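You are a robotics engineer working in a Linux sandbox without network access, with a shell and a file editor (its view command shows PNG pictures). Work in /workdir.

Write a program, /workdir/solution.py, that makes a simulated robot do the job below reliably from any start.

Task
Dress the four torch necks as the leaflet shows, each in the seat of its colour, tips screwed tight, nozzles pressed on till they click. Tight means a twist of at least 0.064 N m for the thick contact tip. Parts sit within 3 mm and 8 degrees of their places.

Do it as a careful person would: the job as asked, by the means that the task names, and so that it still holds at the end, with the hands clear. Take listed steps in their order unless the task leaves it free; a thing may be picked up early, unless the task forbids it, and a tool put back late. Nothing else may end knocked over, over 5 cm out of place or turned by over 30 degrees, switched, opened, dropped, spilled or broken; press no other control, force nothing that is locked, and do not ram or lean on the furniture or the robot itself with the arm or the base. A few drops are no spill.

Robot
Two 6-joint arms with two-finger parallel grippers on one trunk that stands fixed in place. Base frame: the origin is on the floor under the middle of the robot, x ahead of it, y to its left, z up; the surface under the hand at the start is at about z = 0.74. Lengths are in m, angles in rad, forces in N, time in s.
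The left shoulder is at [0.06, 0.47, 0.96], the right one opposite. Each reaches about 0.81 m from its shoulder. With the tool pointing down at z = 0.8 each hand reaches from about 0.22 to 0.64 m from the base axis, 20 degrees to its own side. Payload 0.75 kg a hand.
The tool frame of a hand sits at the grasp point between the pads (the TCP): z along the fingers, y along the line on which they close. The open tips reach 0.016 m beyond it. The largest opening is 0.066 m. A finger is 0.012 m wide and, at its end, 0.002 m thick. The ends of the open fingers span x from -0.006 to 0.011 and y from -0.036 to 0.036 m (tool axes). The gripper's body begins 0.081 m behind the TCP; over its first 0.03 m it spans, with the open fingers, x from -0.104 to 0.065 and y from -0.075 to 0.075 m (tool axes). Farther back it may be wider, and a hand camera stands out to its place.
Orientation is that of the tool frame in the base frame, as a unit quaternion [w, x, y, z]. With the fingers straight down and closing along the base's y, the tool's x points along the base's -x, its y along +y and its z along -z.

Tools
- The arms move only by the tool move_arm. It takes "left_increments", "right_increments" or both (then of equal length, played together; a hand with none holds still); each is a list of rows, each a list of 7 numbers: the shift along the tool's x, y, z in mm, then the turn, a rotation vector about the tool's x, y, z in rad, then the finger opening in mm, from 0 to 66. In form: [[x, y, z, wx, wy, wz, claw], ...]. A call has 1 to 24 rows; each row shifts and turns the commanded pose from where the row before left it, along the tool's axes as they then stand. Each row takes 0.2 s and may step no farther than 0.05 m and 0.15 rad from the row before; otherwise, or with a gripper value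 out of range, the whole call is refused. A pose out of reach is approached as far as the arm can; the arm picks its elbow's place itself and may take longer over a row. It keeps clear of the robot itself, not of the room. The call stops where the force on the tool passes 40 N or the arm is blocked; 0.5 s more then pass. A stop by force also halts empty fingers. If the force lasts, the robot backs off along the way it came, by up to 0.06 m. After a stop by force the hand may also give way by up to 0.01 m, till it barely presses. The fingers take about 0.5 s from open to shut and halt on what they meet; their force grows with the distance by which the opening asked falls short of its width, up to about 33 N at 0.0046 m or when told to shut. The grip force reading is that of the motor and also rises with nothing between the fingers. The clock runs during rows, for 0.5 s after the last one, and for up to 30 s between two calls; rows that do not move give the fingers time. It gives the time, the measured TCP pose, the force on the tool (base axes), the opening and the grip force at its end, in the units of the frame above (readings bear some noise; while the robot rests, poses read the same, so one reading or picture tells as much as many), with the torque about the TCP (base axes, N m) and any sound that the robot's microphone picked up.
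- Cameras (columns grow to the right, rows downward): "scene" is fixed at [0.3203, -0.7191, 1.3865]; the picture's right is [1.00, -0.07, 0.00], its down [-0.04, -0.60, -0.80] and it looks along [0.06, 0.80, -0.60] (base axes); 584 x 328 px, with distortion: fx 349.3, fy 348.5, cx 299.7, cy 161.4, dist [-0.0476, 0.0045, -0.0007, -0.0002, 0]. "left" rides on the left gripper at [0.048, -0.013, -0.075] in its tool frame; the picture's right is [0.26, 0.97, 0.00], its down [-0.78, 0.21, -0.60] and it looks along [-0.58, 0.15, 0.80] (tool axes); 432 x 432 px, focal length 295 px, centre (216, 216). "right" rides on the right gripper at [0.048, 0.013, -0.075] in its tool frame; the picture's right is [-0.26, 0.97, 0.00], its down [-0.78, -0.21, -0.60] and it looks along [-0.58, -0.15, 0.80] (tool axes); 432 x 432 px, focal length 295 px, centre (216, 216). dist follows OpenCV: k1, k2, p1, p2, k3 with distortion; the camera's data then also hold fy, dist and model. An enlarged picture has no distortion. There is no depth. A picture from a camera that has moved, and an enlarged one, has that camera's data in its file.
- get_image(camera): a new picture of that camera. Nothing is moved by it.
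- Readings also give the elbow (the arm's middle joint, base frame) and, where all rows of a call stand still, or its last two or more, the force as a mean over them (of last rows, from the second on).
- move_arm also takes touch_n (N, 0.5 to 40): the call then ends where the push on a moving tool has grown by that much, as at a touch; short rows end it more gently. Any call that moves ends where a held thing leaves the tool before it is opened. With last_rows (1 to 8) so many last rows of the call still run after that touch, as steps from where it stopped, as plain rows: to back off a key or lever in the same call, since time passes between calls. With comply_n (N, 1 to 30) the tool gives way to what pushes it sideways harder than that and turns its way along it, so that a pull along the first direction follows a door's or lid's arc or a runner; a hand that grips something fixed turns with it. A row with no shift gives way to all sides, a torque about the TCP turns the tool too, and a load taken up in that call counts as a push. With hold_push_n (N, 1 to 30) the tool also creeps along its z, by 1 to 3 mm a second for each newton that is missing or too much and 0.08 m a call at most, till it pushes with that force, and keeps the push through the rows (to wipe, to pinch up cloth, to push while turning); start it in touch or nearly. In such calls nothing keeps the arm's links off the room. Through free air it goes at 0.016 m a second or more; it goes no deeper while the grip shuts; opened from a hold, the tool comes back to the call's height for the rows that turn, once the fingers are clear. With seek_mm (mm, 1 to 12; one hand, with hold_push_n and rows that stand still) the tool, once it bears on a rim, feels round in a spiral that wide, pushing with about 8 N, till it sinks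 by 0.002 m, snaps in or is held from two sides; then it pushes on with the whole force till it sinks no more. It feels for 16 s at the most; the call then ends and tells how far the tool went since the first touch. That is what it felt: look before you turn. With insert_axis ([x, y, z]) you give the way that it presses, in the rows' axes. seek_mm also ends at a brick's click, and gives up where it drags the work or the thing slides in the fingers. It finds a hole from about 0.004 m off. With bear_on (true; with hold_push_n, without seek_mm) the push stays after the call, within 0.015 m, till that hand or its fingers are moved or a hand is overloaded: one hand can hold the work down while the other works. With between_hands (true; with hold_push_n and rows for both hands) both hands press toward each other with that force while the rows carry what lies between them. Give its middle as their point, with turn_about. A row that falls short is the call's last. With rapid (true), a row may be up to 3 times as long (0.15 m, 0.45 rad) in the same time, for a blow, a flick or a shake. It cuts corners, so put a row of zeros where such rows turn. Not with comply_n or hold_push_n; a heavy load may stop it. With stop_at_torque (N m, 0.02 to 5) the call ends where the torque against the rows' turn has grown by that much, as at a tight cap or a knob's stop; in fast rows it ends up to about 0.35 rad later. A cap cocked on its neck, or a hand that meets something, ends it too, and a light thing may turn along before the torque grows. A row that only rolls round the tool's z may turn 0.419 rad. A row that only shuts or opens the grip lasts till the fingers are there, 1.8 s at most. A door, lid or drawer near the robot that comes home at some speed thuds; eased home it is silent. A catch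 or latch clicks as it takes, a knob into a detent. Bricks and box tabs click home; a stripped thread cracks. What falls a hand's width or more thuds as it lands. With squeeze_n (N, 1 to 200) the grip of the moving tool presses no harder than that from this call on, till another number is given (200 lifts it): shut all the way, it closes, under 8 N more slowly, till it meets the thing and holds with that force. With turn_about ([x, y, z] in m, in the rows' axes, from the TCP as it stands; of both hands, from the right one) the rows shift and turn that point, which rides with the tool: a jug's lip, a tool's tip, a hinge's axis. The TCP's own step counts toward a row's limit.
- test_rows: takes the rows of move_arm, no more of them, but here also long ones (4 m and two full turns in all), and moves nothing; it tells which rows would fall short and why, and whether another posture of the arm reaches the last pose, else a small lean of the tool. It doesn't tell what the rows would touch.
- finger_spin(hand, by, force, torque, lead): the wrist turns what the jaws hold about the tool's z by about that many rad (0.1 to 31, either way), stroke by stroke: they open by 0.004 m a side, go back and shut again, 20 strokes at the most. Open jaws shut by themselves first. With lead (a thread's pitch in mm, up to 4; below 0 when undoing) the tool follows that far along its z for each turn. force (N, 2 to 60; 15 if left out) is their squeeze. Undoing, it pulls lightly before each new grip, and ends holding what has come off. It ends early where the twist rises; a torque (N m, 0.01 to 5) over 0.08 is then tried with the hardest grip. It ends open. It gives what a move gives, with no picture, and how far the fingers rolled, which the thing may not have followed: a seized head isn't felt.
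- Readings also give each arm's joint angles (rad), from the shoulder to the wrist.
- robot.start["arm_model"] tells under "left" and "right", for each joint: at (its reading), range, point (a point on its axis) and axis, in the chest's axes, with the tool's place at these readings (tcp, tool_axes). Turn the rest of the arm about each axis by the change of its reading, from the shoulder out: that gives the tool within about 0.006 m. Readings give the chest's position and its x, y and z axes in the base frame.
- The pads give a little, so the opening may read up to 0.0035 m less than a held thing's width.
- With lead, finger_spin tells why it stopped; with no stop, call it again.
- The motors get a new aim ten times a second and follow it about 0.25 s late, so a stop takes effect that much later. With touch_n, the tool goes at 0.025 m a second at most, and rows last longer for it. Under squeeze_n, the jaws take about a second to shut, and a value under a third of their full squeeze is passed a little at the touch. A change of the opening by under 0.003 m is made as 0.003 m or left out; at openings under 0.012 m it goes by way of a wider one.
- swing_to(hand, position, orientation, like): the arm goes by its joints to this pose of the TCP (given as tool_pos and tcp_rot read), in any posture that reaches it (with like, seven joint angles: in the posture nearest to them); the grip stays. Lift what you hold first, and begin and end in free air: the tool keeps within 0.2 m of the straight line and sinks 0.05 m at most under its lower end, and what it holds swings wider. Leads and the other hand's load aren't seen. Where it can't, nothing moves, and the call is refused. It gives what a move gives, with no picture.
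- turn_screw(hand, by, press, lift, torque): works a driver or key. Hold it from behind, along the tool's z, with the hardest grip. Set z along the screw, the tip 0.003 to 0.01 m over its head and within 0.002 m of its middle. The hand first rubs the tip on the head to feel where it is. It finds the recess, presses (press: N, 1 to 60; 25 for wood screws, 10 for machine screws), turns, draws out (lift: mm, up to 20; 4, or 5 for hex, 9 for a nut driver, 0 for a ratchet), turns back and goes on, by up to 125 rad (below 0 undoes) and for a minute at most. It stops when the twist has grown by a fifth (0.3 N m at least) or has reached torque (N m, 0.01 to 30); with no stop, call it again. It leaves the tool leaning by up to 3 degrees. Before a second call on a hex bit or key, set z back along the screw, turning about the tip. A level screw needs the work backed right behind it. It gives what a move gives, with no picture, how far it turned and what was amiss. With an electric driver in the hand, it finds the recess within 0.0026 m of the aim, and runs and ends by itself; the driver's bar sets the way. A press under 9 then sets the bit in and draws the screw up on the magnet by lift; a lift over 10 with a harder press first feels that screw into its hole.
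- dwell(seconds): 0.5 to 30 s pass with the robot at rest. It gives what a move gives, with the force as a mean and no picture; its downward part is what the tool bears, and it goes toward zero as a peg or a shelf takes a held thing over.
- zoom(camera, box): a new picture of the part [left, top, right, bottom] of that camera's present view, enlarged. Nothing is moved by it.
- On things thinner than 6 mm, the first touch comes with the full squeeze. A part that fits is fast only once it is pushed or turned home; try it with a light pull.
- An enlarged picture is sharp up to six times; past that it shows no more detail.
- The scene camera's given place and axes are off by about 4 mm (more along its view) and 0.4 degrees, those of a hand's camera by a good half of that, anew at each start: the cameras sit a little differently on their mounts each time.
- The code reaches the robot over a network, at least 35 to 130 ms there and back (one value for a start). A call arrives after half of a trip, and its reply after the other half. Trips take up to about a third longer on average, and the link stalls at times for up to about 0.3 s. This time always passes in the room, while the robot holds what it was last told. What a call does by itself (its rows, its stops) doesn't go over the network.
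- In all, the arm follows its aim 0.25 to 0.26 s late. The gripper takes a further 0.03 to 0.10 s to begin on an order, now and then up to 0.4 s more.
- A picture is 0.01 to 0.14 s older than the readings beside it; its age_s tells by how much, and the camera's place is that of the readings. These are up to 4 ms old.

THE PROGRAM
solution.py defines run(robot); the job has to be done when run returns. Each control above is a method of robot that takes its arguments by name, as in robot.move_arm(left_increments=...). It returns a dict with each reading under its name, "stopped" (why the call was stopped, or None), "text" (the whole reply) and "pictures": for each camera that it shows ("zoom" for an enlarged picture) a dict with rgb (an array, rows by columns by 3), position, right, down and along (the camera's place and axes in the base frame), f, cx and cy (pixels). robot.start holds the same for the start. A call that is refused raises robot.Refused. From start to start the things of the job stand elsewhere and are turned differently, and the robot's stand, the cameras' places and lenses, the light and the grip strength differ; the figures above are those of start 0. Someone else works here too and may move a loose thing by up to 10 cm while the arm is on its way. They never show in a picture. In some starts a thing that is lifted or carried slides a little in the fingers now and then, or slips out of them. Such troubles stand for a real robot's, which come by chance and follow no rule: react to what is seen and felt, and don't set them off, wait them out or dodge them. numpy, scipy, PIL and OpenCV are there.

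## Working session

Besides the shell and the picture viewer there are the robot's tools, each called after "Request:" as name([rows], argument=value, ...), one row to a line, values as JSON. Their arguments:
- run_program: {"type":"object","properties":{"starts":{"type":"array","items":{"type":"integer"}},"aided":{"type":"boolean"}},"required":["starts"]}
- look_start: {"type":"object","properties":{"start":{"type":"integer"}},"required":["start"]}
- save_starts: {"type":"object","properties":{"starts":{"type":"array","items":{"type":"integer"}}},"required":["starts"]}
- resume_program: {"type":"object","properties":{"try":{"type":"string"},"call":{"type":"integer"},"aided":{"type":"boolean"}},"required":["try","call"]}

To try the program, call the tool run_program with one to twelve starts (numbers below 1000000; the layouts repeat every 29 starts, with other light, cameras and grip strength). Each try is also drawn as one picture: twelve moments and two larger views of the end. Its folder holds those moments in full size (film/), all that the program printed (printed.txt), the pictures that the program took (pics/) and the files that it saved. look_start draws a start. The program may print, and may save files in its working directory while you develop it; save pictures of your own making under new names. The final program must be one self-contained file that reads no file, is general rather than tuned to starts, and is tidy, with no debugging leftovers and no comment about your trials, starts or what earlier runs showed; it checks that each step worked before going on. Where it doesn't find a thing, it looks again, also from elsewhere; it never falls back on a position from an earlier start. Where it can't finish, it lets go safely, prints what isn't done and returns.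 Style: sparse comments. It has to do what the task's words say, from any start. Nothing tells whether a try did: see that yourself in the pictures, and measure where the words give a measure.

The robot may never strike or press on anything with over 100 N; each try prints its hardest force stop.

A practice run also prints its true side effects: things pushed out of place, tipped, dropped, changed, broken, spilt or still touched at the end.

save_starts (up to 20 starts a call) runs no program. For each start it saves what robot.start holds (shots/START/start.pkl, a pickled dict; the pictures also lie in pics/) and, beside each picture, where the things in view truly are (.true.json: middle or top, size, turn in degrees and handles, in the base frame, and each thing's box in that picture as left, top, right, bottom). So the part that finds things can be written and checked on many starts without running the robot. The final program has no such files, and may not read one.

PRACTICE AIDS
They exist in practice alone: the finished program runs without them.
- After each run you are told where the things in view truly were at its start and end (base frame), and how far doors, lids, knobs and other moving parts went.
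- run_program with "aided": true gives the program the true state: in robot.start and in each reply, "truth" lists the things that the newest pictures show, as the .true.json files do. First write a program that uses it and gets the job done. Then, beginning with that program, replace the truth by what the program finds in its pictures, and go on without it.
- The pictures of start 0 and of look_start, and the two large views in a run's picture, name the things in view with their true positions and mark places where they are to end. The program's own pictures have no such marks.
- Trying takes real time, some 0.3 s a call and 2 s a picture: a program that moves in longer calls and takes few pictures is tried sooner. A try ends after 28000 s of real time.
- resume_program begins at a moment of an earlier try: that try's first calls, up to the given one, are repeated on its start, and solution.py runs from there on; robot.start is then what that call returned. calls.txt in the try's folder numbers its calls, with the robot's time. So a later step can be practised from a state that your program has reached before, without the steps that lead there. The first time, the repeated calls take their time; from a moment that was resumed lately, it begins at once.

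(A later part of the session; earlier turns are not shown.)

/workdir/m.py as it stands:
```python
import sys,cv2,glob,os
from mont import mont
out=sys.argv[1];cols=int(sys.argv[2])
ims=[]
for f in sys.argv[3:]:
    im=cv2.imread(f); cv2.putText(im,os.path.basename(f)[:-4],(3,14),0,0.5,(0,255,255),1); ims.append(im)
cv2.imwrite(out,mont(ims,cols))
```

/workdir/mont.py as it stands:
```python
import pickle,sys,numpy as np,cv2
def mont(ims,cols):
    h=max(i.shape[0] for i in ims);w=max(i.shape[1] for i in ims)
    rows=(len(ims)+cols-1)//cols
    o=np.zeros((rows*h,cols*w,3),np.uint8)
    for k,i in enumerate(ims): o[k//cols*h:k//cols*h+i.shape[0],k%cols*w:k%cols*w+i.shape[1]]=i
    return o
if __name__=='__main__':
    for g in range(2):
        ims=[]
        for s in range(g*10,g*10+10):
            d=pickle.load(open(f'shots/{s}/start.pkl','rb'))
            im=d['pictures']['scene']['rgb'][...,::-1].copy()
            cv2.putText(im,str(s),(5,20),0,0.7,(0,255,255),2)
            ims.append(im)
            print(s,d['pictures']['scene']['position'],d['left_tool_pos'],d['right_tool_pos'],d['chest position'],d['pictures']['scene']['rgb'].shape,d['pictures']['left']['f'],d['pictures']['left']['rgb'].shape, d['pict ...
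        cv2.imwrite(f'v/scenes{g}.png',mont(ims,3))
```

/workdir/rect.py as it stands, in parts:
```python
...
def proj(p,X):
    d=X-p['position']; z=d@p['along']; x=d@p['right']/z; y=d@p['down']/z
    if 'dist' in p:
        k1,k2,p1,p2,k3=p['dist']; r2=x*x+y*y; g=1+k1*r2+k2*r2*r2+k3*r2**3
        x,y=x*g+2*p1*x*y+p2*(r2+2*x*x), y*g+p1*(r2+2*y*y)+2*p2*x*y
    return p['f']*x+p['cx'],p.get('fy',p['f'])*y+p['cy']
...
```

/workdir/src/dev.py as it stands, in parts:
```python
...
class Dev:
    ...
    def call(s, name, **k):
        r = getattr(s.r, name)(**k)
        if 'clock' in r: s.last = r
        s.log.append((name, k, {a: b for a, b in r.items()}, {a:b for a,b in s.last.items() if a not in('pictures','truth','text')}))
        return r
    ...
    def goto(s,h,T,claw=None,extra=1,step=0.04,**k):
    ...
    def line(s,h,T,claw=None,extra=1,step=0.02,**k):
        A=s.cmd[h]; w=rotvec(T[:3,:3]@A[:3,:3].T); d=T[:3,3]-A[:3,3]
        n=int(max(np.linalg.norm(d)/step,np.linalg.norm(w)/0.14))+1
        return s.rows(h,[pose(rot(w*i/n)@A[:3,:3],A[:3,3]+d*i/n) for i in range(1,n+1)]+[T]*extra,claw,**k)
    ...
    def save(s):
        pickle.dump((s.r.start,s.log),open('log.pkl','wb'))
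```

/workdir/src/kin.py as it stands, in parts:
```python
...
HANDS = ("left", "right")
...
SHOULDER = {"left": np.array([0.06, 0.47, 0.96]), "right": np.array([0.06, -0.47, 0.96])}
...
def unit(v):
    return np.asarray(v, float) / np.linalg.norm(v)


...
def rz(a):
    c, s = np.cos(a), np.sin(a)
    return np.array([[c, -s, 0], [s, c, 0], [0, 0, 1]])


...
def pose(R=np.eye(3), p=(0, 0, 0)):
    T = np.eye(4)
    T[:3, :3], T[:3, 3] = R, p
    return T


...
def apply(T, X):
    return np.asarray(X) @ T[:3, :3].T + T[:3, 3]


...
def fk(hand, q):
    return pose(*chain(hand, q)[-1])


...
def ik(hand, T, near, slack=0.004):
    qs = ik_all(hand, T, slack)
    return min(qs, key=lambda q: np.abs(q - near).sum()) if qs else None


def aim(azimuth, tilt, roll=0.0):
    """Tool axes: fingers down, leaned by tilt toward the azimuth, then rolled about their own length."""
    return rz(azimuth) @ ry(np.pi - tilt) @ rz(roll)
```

View /workdir/v/a.png

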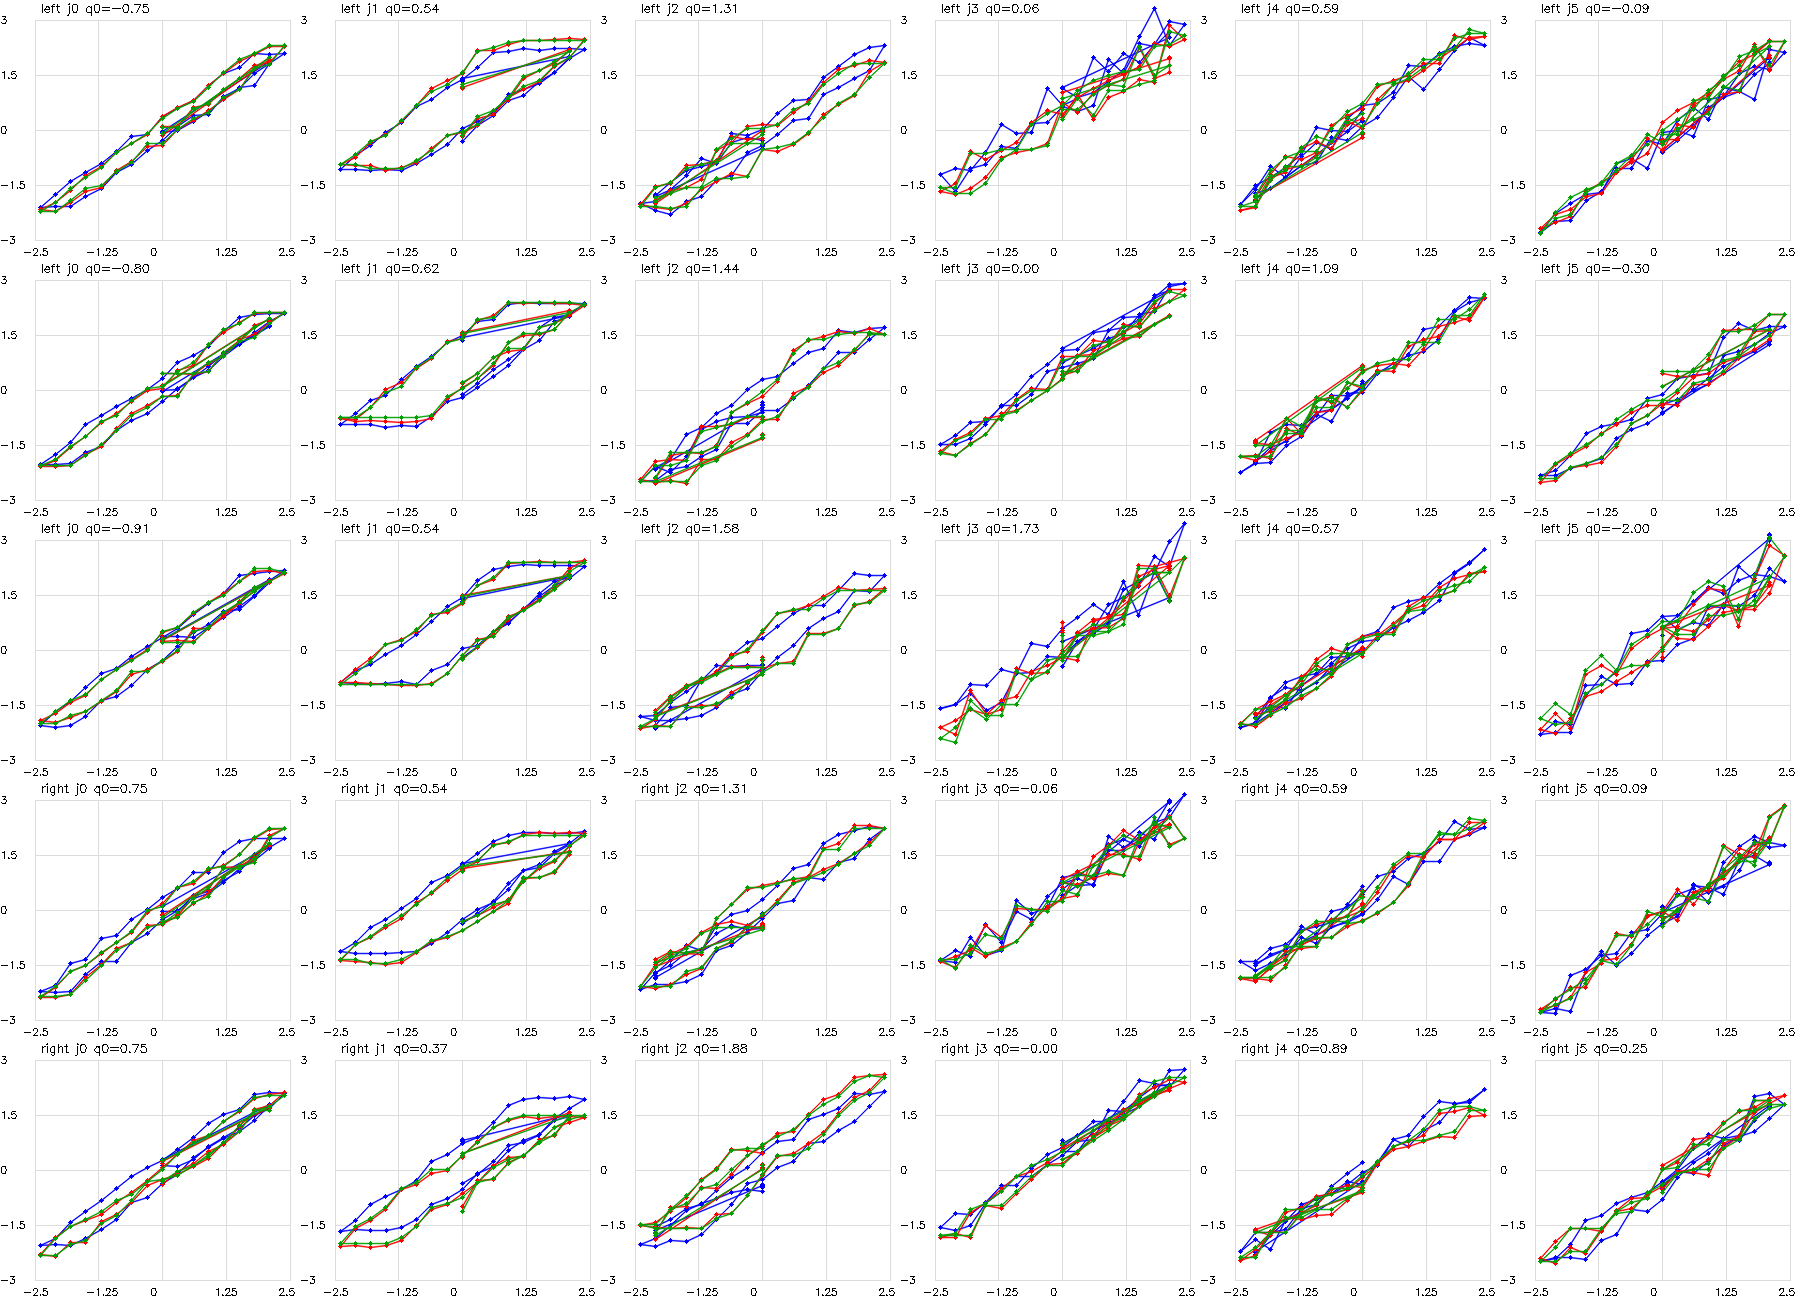

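```bash
cd /workdir; cat > e4.py <<'E'
def run(robot):
    d=Dev(robot); t0=time.time()
    tr={t['name']:np.array(t['centre']) for t in robot.start['truth']}
    off=tr['red torch neck']-[0.57,0.265,0.811]
    rng=np.random.default_rng(1)
    park={h:pose(aim(0,0),[0.3,0.5 if h=='left' else -0.5,1.05]) for h in HANDS}
    for h in HANDS: d.goto(h,park[h])
    sc=d.call('get_image',camera='scene')['pictures']['scene']
    def zs(X,half=24):
        v=np.array(X)-sc['position']; z=v@sc['along']; u=v@sc['right']/z*sc['f']+sc['cx']; w=v@sc['down']/z*sc['f']+sc['cy']
        try: d.call('zoom',camera='scene',box=[u-half*1.78,w-half,u+half*1.78,w+half])
        except robot.Refused as e: print(e)
    for X in ([0.36,0.265,0.81],[0.57,0.265,0.81],[0.52,0.1,0.77],[0.52,-0.06,0.77],[0.4,0.0,0.75]): zs(off+X,28)
    for h in HANDS:
        cam=pose(np.eye(3),[0.048,0,-0.075]); n=0; Ts=[]
        while len(Ts)<40:
            tgt=off+[rng.uniform(0.42,0.52),rng.uniform(-0.05,0.1),0.77]
            p=off+[rng.uniform(0.3,0.58),rng.uniform(-0.2,0.2),rng.uniform(0.86,1.02)]
            v=p-SHOULDER[h]; az=np.arctan2(v[1],v[0])
            R=aim(az+rng.uniform(-1,1),rng.uniform(-0.2,1.2),0)
            R=R@rz(rng.uniform(-3,3) if rng.random()<0.6 else 0)
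            T=pose(R,p); q=ik(h,T,np.array([az,0.3,1.4,0,1.3,0]),0.01)
            if q is None or q[4]<0.15 or abs(q[3])>1.6 or abs(q[5])>2.7: continue
            c=apply(T,[0.048,0,-0.075]); al=R@[-0.58,0.15*(1 if h=='left' else -1),0.8]; dn=R@[-0.78,0,-0.6]
            u=unit(tgt-c)
            if u@al<0.9 or u@dn>0.15: continue
            B=apply(T,[[x,y,z] for x in(-0.11,0.07) for y in (-0.08,0.08) for z in (-0.07,-0.14)])-off
            if B[:,2].min()<0.91 or B[:,0].max()>0.66: continue
            if p[1]-off[1]>0.15 and p[2]<0.93: continue
            Ts.append((q,T))
        Ts.sort(key=lambda a:a[0][5])
        for q,T in Ts:
            d.goto(h,pose(d.cmd[h][:3,:3],d.cmd[h][:3,3]),extra=0) if False else None
            q0=ik(h,d.cmd[h],d.q(h),0); 
            low=min(fk(h,q0+(q-q0)*s)[2,3] for s in np.linspace(0,1,10))
            if low<0.85: continue
            d.goto(h,T,extra=2)
            d.call('get_image',camera=h)
        d.goto(h,pose(aim(0,0),[0.35,0.2 if h=='left' else -0.2,1.05]))
        if h=='right':
            for r in (0,1.57):
                d.goto(h,pose(aim(0,0,r),[0.35,-0.2,0.92])); zs([0.35,-0.2,1.0],70); zs([0.35,-0.2,0.95],28)
        d.goto(h,park[h])
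    d.save()
    print('real',time.time()-t0)
E
cat src/kin.py src/dev.py e4.py > solution.py
```

```text
(no output)
```

Request:
run_program(starts=[0,2,9], aided=true)

```text
start 0: the program ran to its end; ended at 198 s after 178 calls; force stops 0; side effects: none; picture: runs/007_start0/film.png
truly, at the start (base frame, m): white torch neck middle [0.5, 0.265, 0.811], turned -70.0 degrees; insulator ring middle [0.629, 0.141, 0.745], turned 88.0 degrees; gas diffuser middle [0.594, -0.113, 0.749], turned -132.0 degrees; blue torch neck middle [0.36, 0.265, 0.811], turned -125.0 degrees; insulator ring middle [0.316, -0.09, 0.745], turned -31.0 degrees; gas diffuser middle [0.351, 0.038, 0.749], turned -39.0 degrees; red torch neck middle [0.57, 0.265, 0.811], turned -30.0 degrees; insulator ring middle [0.355, -0.016, 0.745], turned -119.0 degrees; gas diffuser middle [0.455, 0.087, 0.749], turned -87.0 degrees; green torch neck middle [0.43, 0.265, 0.811], turned -90.0 degrees; insulator ring middle [0.408, 0.147, 0.745], turned -70.0 degrees; gas diffuser middle [0.643, -0.193, 0.749], turned 53.0 degrees; thick contact tip middle [0.647, -0.102, 0.746], turned -142.0 degrees; wide gas nozzle middle [0.537, -0.258, 0.754], turned -117.0 degrees; thick contact tip middle [0.291, -0.023, 0.746], turned -13.0 degrees; wide gas nozzle middle [0.338, -0.29, 0.754], turned 27.0 degrees
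truly, at the end (base frame, m): white torch neck middle [0.5, 0.265, 0.811], turned -70.0 degrees; insulator ring middle [0.629, 0.141, 0.745], turned 88.0 degrees; gas diffuser middle [0.594, -0.113, 0.749], turned -132.0 degrees; blue torch neck middle [0.36, 0.265, 0.811], turned -125.0 degrees; insulator ring middle [0.316, -0.09, 0.745], turned -31.0 degrees; gas diffuser middle [0.351, 0.038, 0.749], turned -39.0 degrees; red torch neck middle [0.57, 0.265, 0.811], turned -30.0 degrees; insulator ring middle [0.355, -0.016, 0.745], turned -119.0 degrees; gas diffuser middle [0.455, 0.087, 0.749], turned -87.0 degrees; green torch neck middle [0.43, 0.265, 0.811], turned -90.0 degrees; insulator ring middle [0.408, 0.147, 0.745], turned -70.0 degrees; gas diffuser middle [0.643, -0.193, 0.749], turned 53.0 degrees; thick contact tip middle [0.647, -0.102, 0.746], turned -142.0 degrees; wide gas nozzle middle [0.537, -0.258, 0.754], turned -117.0 degrees; thick contact tip middle [0.291, -0.023, 0.746], turned -13.0 degrees; wide gas nozzle middle [0.338, -0.29, 0.754], turned 27.0 degrees
real 169.95838260650635

start 2: the program ran to its end; ended at 216 s after 180 calls; force stops 0; side effects: none; picture: runs/007_start2/film.png
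truly, at the start (base frame, m): white torch neck middle [0.45, 0.265, 0.811], turned -70.0 degrees; insulator ring middle [0.294, 0.054, 0.745], turned 19.0 degrees; gas diffuser middle [0.309, -0.252, 0.749], turned -55.0 degrees; blue torch neck middle [0.31, 0.265, 0.811], turned -125.0 degrees; insulator ring middle [0.415, 0.007, 0.745], turned -100.0 degrees; gas diffuser middle [0.325, -0.311, 0.749], turned 38.0 degrees; red torch neck middle [0.52, 0.265, 0.811], turned -30.0 degrees; insulator ring middle [0.432, 0.202, 0.745], turned -157.0 degrees; gas diffuser middle [0.412, 0.071, 0.749], turned 173.0 degrees; green torch neck middle [0.38, 0.265, 0.811], turned -90.0 degrees; insulator ring middle [0.265, -0.097, 0.745], turned -54.0 degrees; gas diffuser middle [0.266, -0.047, 0.749], turned -13.0 degrees; thick contact tip middle [0.595, 0.282, 0.746], turned -159.0 degrees; wide gas nozzle middle [0.571, -0.047, 0.754], turned -93.0 degrees; thick contact tip middle [0.569, -0.208, 0.746], turned -33.0 degrees; wide gas nozzle middle [0.274, -0.183, 0.754], turned -88.0 degrees
truly, at the end (base frame, m): white torch neck middle [0.45, 0.265, 0.811], turned -70.0 degrees; insulator ring middle [0.294, 0.054, 0.745], turned 19.0 degrees; gas diffuser middle [0.309, -0.252, 0.749], turned -55.0 degrees; blue torch neck middle [0.31, 0.265, 0.811], turned -125.0 degrees; insulator ring middle [0.415, 0.007, 0.745], turned -100.0 degrees; gas diffuser middle [0.325, -0.311, 0.749], turned 38.0 degrees; red torch neck middle [0.52, 0.265, 0.811], turned -30.0 degrees; insulator ring middle [0.432, 0.202, 0.745], turned -157.0 degrees; gas diffuser middle [0.412, 0.071, 0.749], turned 173.0 degrees; green torch neck middle [0.38, 0.265, 0.811], turned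 -90.0 degrees; thick contact tip middle [0.595, 0.282, 0.746], turned -159.0 degrees; wide gas nozzle middle [0.571, -0.047, 0.754], turned -93.0 degrees; thick contact tip middle [0.569, -0.208, 0.746], turned -33.0 degrees; thick contact tip middle [0.408, 0.148, 0.746], turned -81.0 degrees; wide gas nozzle middle [0.539, 0.015, 0.754], turned -58.0 degrees; thick contact tip middle [0.336, 0.164, 0.746], turned 12.0 degrees
-39.9312354792653 is not a number from 0 to 328
-39.9312354792653 is not a number from 0 to 328
real 188.22815442085266

start 9: the program ran to its end; ended at 223 s after 180 calls; force stops 0; side effects: none; picture: runs/007_start9/film.png
truly, at the start (base frame, m): white torch neck middle [0.5, 0.065, 0.811], turned -70.0 degrees; insulator ring middle [0.46, -0.047, 0.745], turned -167.0 degrees; gas diffuser middle [0.416, -0.316, 0.749], turned -74.0 degrees; blue torch neck middle [0.36, 0.065, 0.811], turned -125.0 degrees; insulator ring middle [0.316, -0.01, 0.745], turned -49.0 degrees; gas diffuser middle [0.598, -0.299, 0.749], turned -29.0 degrees; red torch neck middle [0.57, 0.065, 0.811], turned -30.0 degrees; insulator ring middle [0.352, -0.266, 0.745], turned -69.0 degrees; gas diffuser middle [0.595, -0.151, 0.749], turned -33.0 degrees; green torch neck middle [0.43, 0.065, 0.811], turned -90.0 degrees; insulator ring middle [0.423, -0.391, 0.745], turned 96.0 degrees; gas diffuser middle [0.551, -0.428, 0.749], turned -10.0 degrees; thick contact tip middle [0.435, 0.156, 0.746], turned -13.0 degrees; wide gas nozzle middle [0.489, -0.483, 0.754], turned -175.0 degrees; thick contact tip middle [0.379, -0.051, 0.746], turned 120.0 degrees; wide gas nozzle middle [0.323, -0.18, 0.754], turned -171.0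 degrees
truly, at the end (base frame, m): white torch neck middle [0.5, 0.065, 0.811], turned -70.0 degrees; insulator ring middle [0.46, -0.047, 0.745], turned -167.0 degrees; gas diffuser middle [0.416, -0.316, 0.749], turned -74.0 degrees; blue torch neck middle [0.36, 0.065, 0.811], turned -125.0 degrees; insulator ring middle [0.316, -0.01, 0.745], turned -49.0 degrees; gas diffuser middle [0.598, -0.299, 0.749], turned -29.0 degrees; red torch neck middle [0.57, 0.065, 0.811], turned -30.0 degrees; insulator ring middle [0.352, -0.266, 0.745], turned -69.0 degrees; gas diffuser middle [0.595, -0.151, 0.749], turned -33.0 degrees; green torch neck middle [0.43, 0.065, 0.811], turned -90.0 degrees; insulator ring middle [0.423, -0.391, 0.745], turned 96.0 degrees; gas diffuser middle [0.551, -0.428, 0.749], turned -10.0 degrees; thick contact tip middle [0.435, 0.156, 0.746], turned -13.0 degrees; wide gas nozzle middle [0.489, -0.483, 0.754], turned -175.0 degrees; thick contact tip middle [0.379, -0.051, 0.746], turned 120.0 degrees; wide gas nozzle middle [0.323, -0.18, 0.754], turned -171.0 degrees
real 191.90840649604797
```

```bash
cd /workdir; ls runs; cat runs/007*/printed.txt; python3 m.py v/a.png 3 $(ls runs/007_start0/pics/*zoom.png runs/007_start2/pics/*zoom.png)
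```

```text
002_start1
003_start0
004_start0
005_start0
006_start0
006_start3
007_start0
007_start2
007_start9
real 169.95838260650635
-39.9312354792653 is not a number from 0 to 328
-39.9312354792653 is not a number from 0 to 328
real 188.22815442085266
real 191.90840649604797
```

View /workdir/v/a.png

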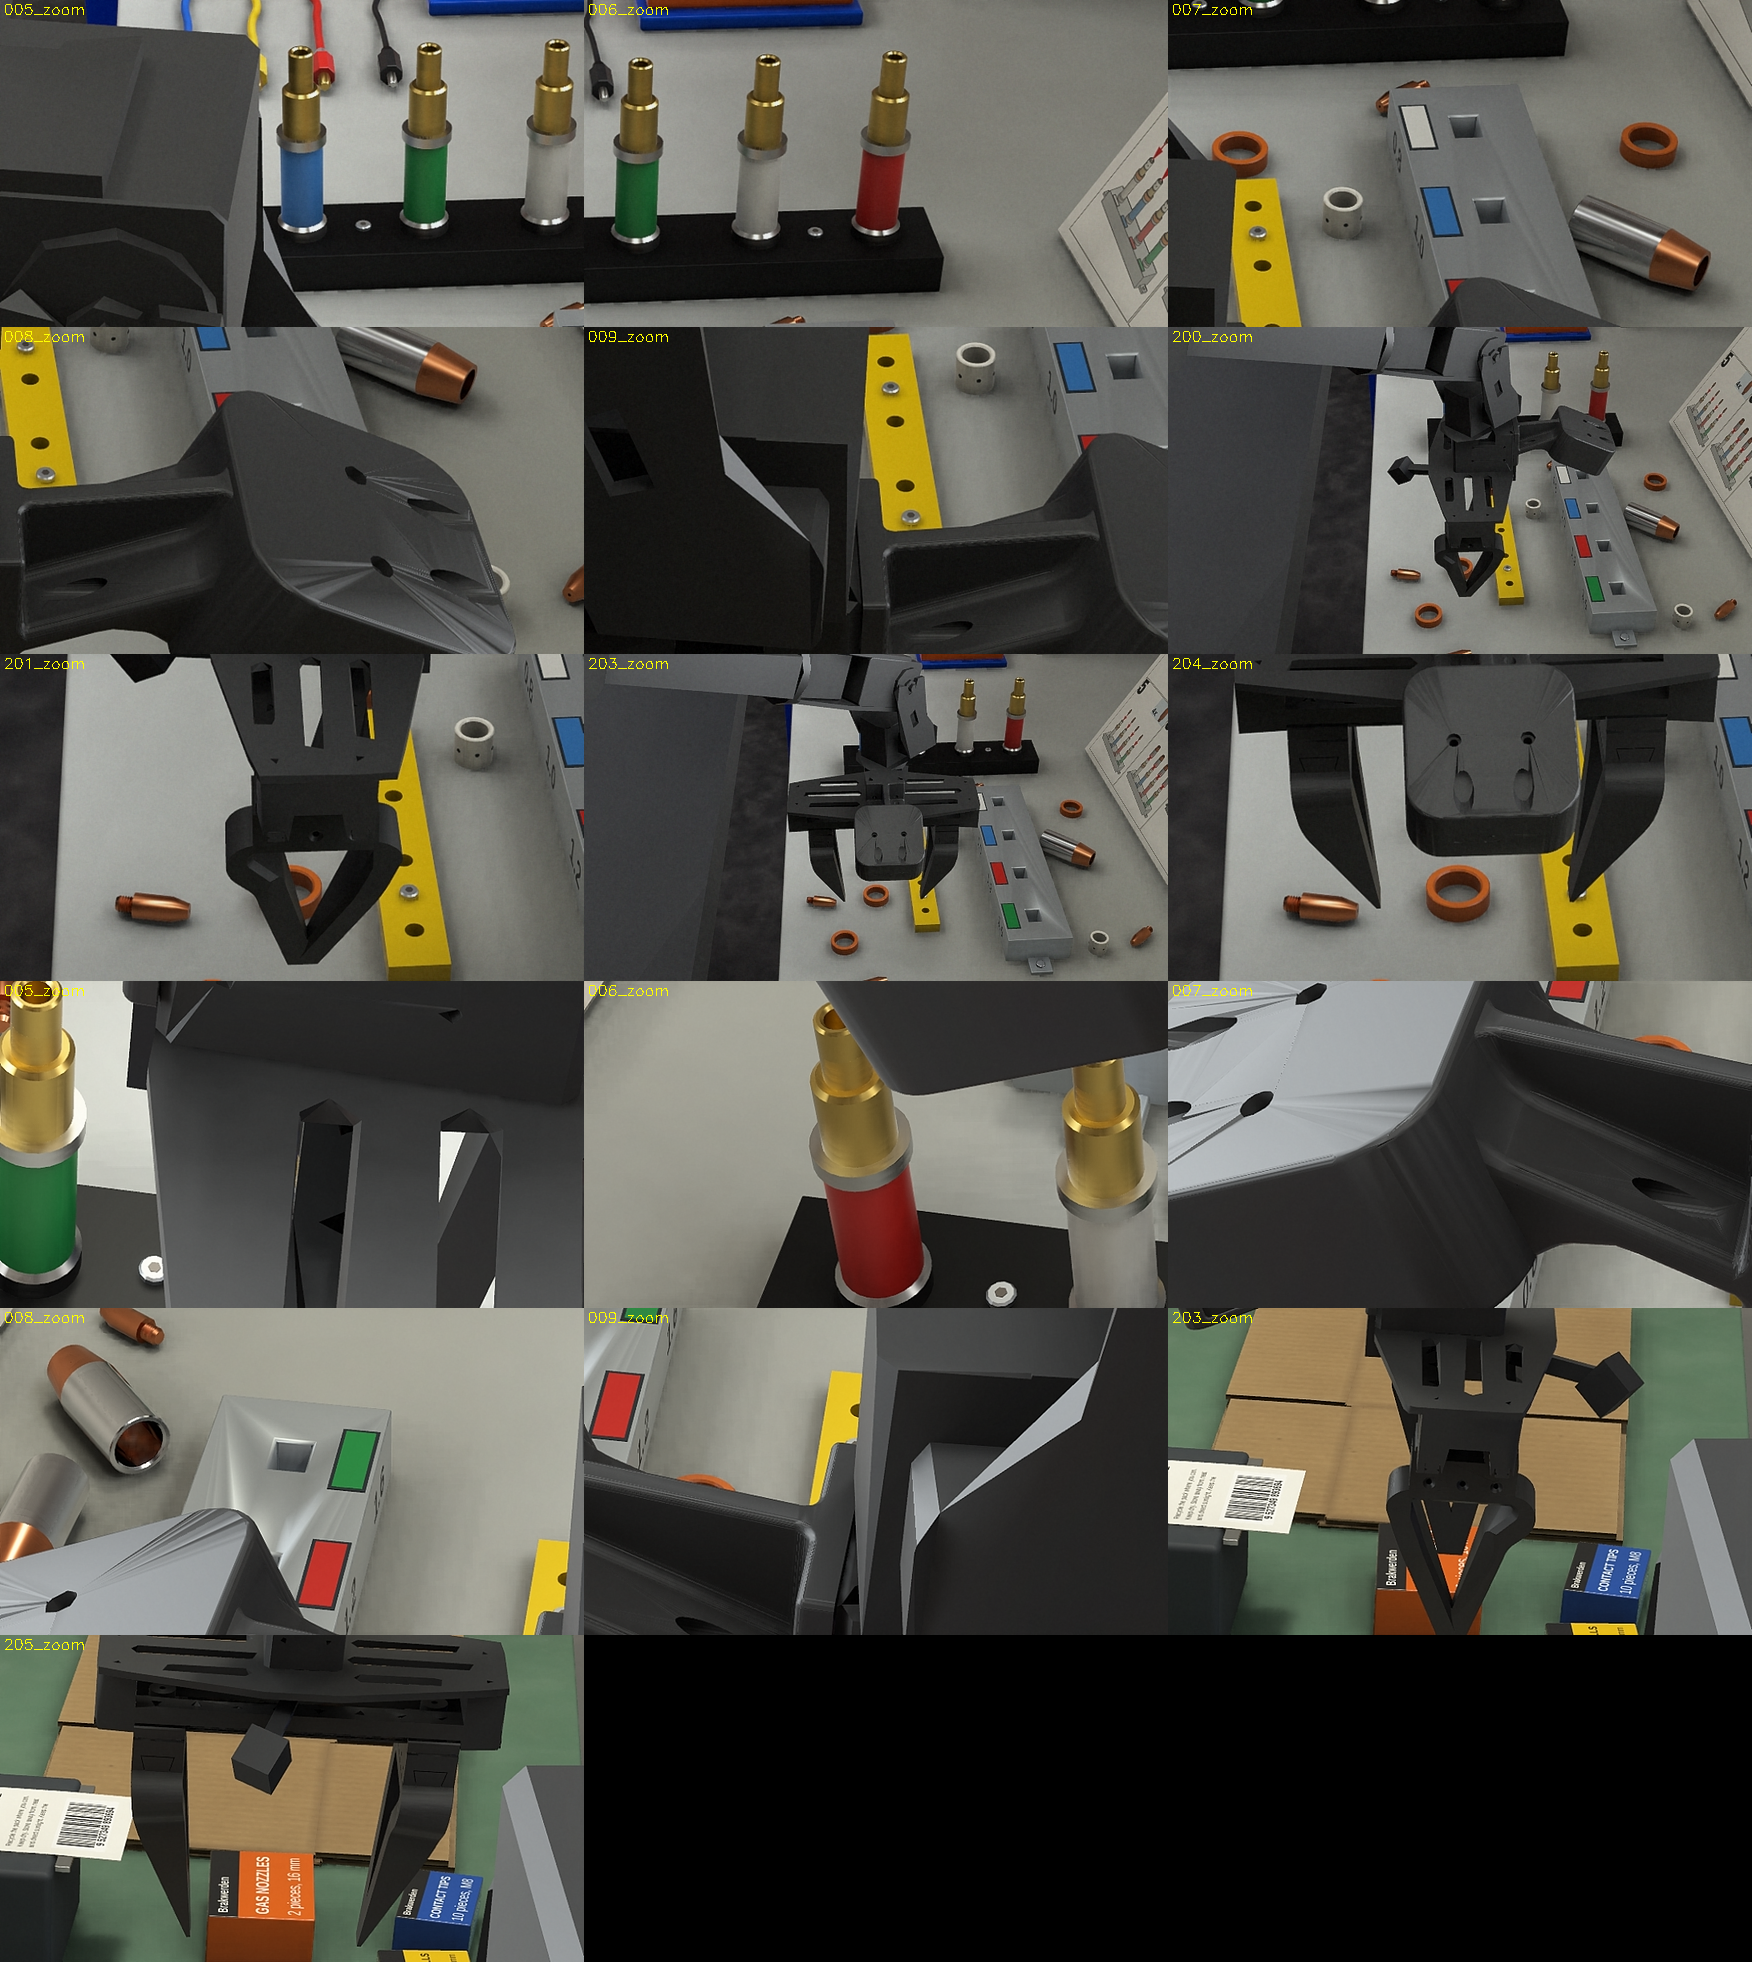

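```bash
cd /workdir; cat > lg.py <<'E'
import pickle,numpy as np,cv2,sys
from mont import mont
from rect import proj
np.set_printoptions(precision=4,suppress=True,linewidth=160)
def load(run):
    st,log=pickle.load(open(f'/workdir/runs/{run}/log.pkl','rb')); return st,log
def plane(p,O,U,V,ur,vr,res,tick=0.01):
    us=np.arange(ur[0],ur[1],res*np.sign(ur[1]-ur[0])); vs=np.arange(vr[0],vr[1],res*np.sign(vr[1]-vr[0]))
    X=np.array(O)+us[None,:,None]*np.array(U)+vs[:,None,None]*np.array(V)
    u,v=proj(p,X)
    im=cv2.remap(p['rgb'][...,::-1].copy(),(u-.5).astype('f4'),(v-.5).astype('f4'),cv2.INTER_CUBIC)
    for t in np.arange(np.ceil(min(ur)/tick),max(ur)/tick)*tick:
        k=int(round(abs(t-ur[0])/res)); cv2.line(im,(k,0),(k,8),(0,255,255)); cv2.putText(im,'%d'%round(t*1000),(k-10,20),0,0.33,(0,255,255))
    for t in np.arange(np.ceil(min(vr)/tick),max(vr)/tick)*tick:
        k=int(round(abs(t-vr[0])/res)); cv2.line(im,(0,k),(8,k),(0,255,255)); cv2.putText(im,'%d'%round(t*1000),(9,k+3),0,0.33,(0,255,255))
    return im
E
python3 - <<'E'
from lg import *
st,log=load('007_start0')
Z=[r['pictures']['zoom'] for n,k,r,l in log if n=='zoom']
a=plane(Z[5],[0,0,0.77],[0,1,0],[1,0,0],(0.2,-0.16),(0.58,0.36),0.0004)
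b=plane(Z[5],[0,0,0.752],[0,1,0],[1,0,0],(0.2,-0.16),(0.58,0.36),0.0004)
c=plane(Z[1],[0,0.265,0],[1,0,0],[0,0,1],(0.42,0.62),(0.89,0.72),0.00025)
st,log=load('007_start2')
Z2=[r['pictures']['zoom'] for n,k,r,l in log if n=='zoom']
d=plane(Z2[3],[-0.05,0,0.77],[0,1,0],[1,0,0],(0.2,-0.16),(0.58,0.36),0.0004)
cv2.imwrite('v/a.png',mont([a,b,d,c],2))
E
```

```text
(no output)
```

View /workdir/v/a.png

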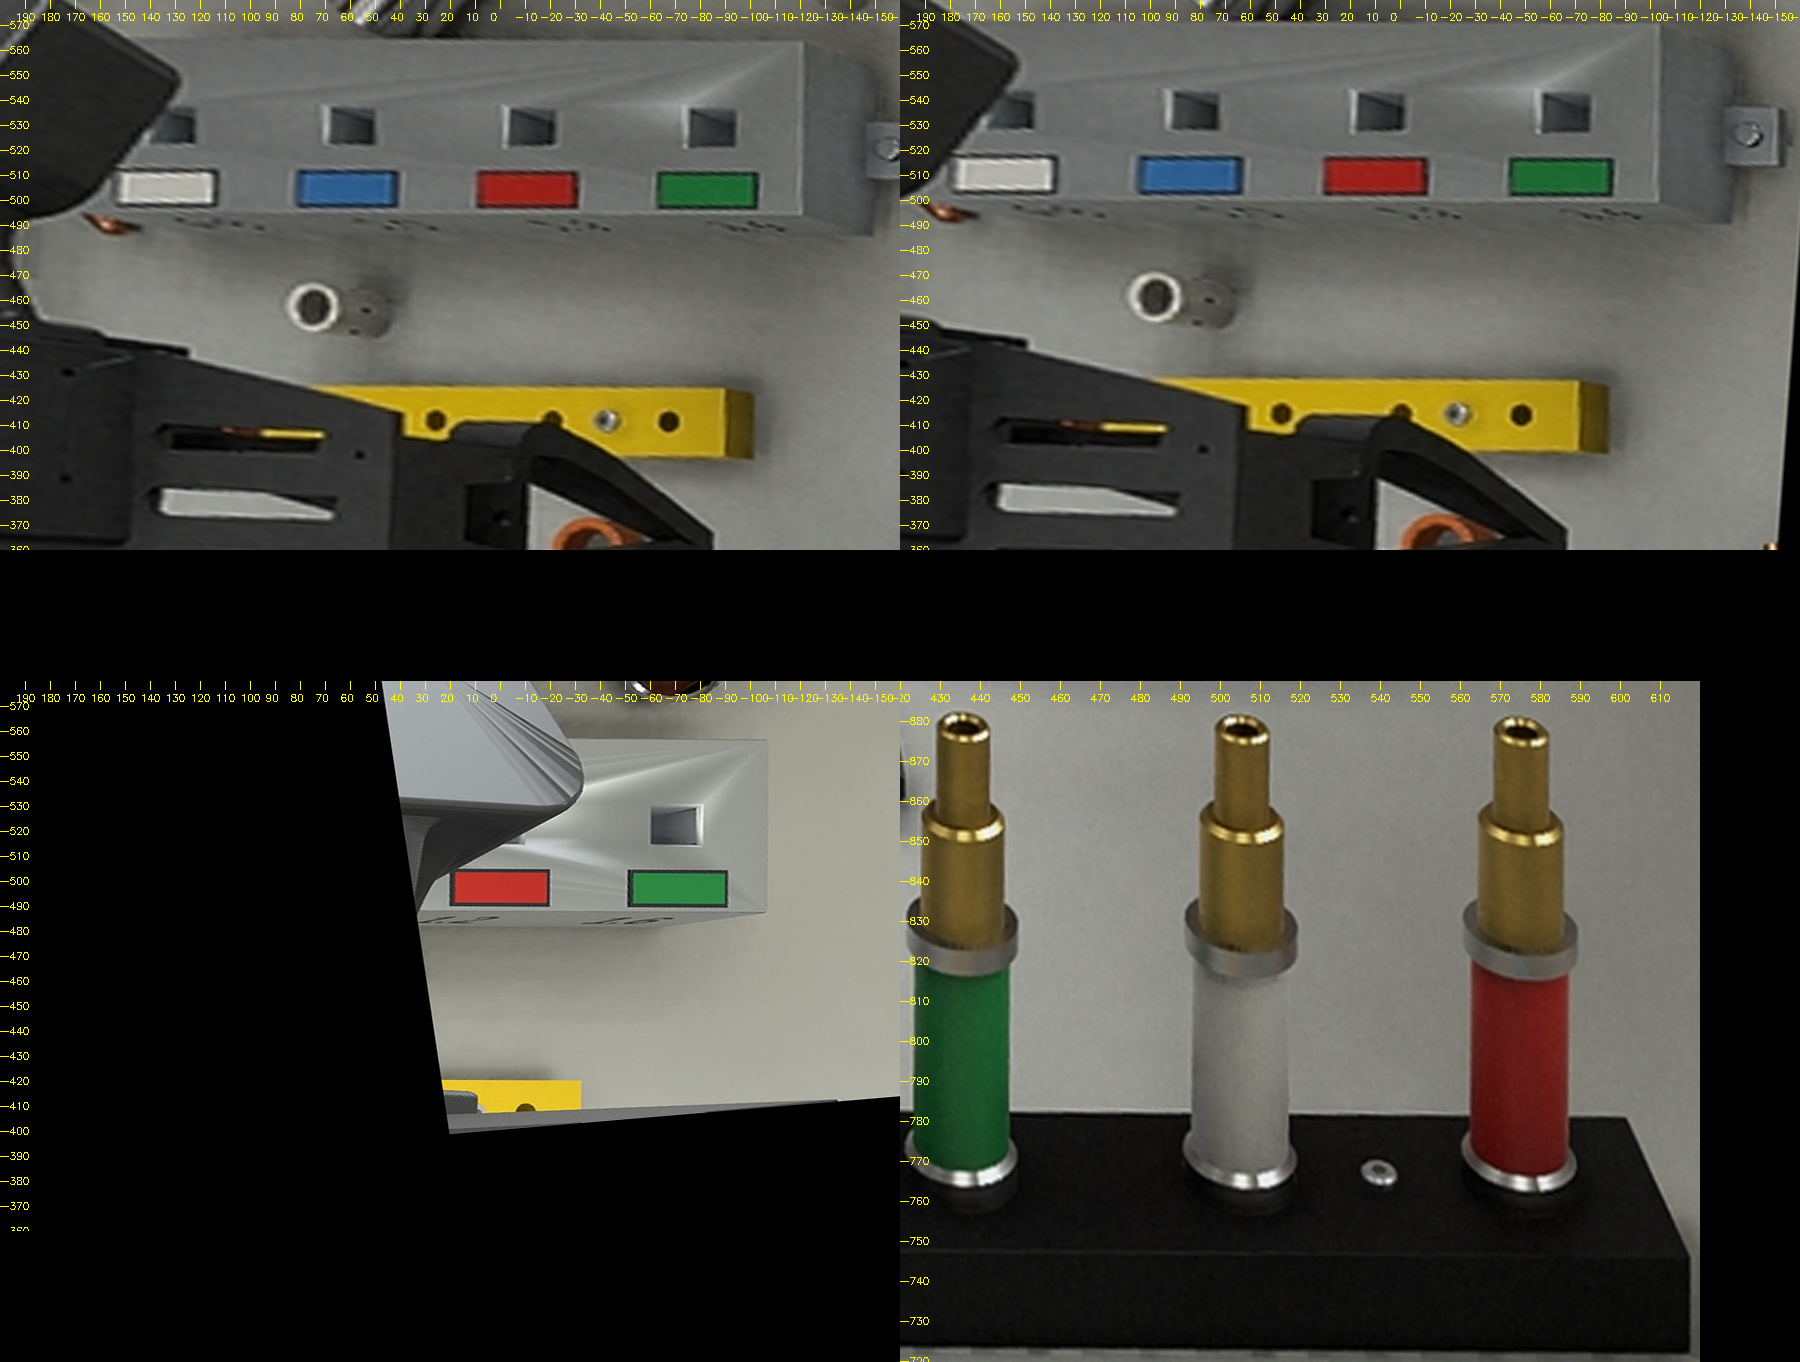

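```bash
cd /workdir; python3 m.py v/a.png 5 $(ls runs/007_start0/pics/*left.png | sed -n '1~4p' | head -10)  $(ls runs/007_start9/pics/*right.png | sed -n '1~4p'| head -10); python3 -c "
import cv2
a=cv2.imread('v/a.png');cv2.imwrite('v/a.png',cv2.resize(a,None,fx=0.8,fy=0.8,interpolation=cv2.INTER_AREA))"
```

```text
(no output)
```

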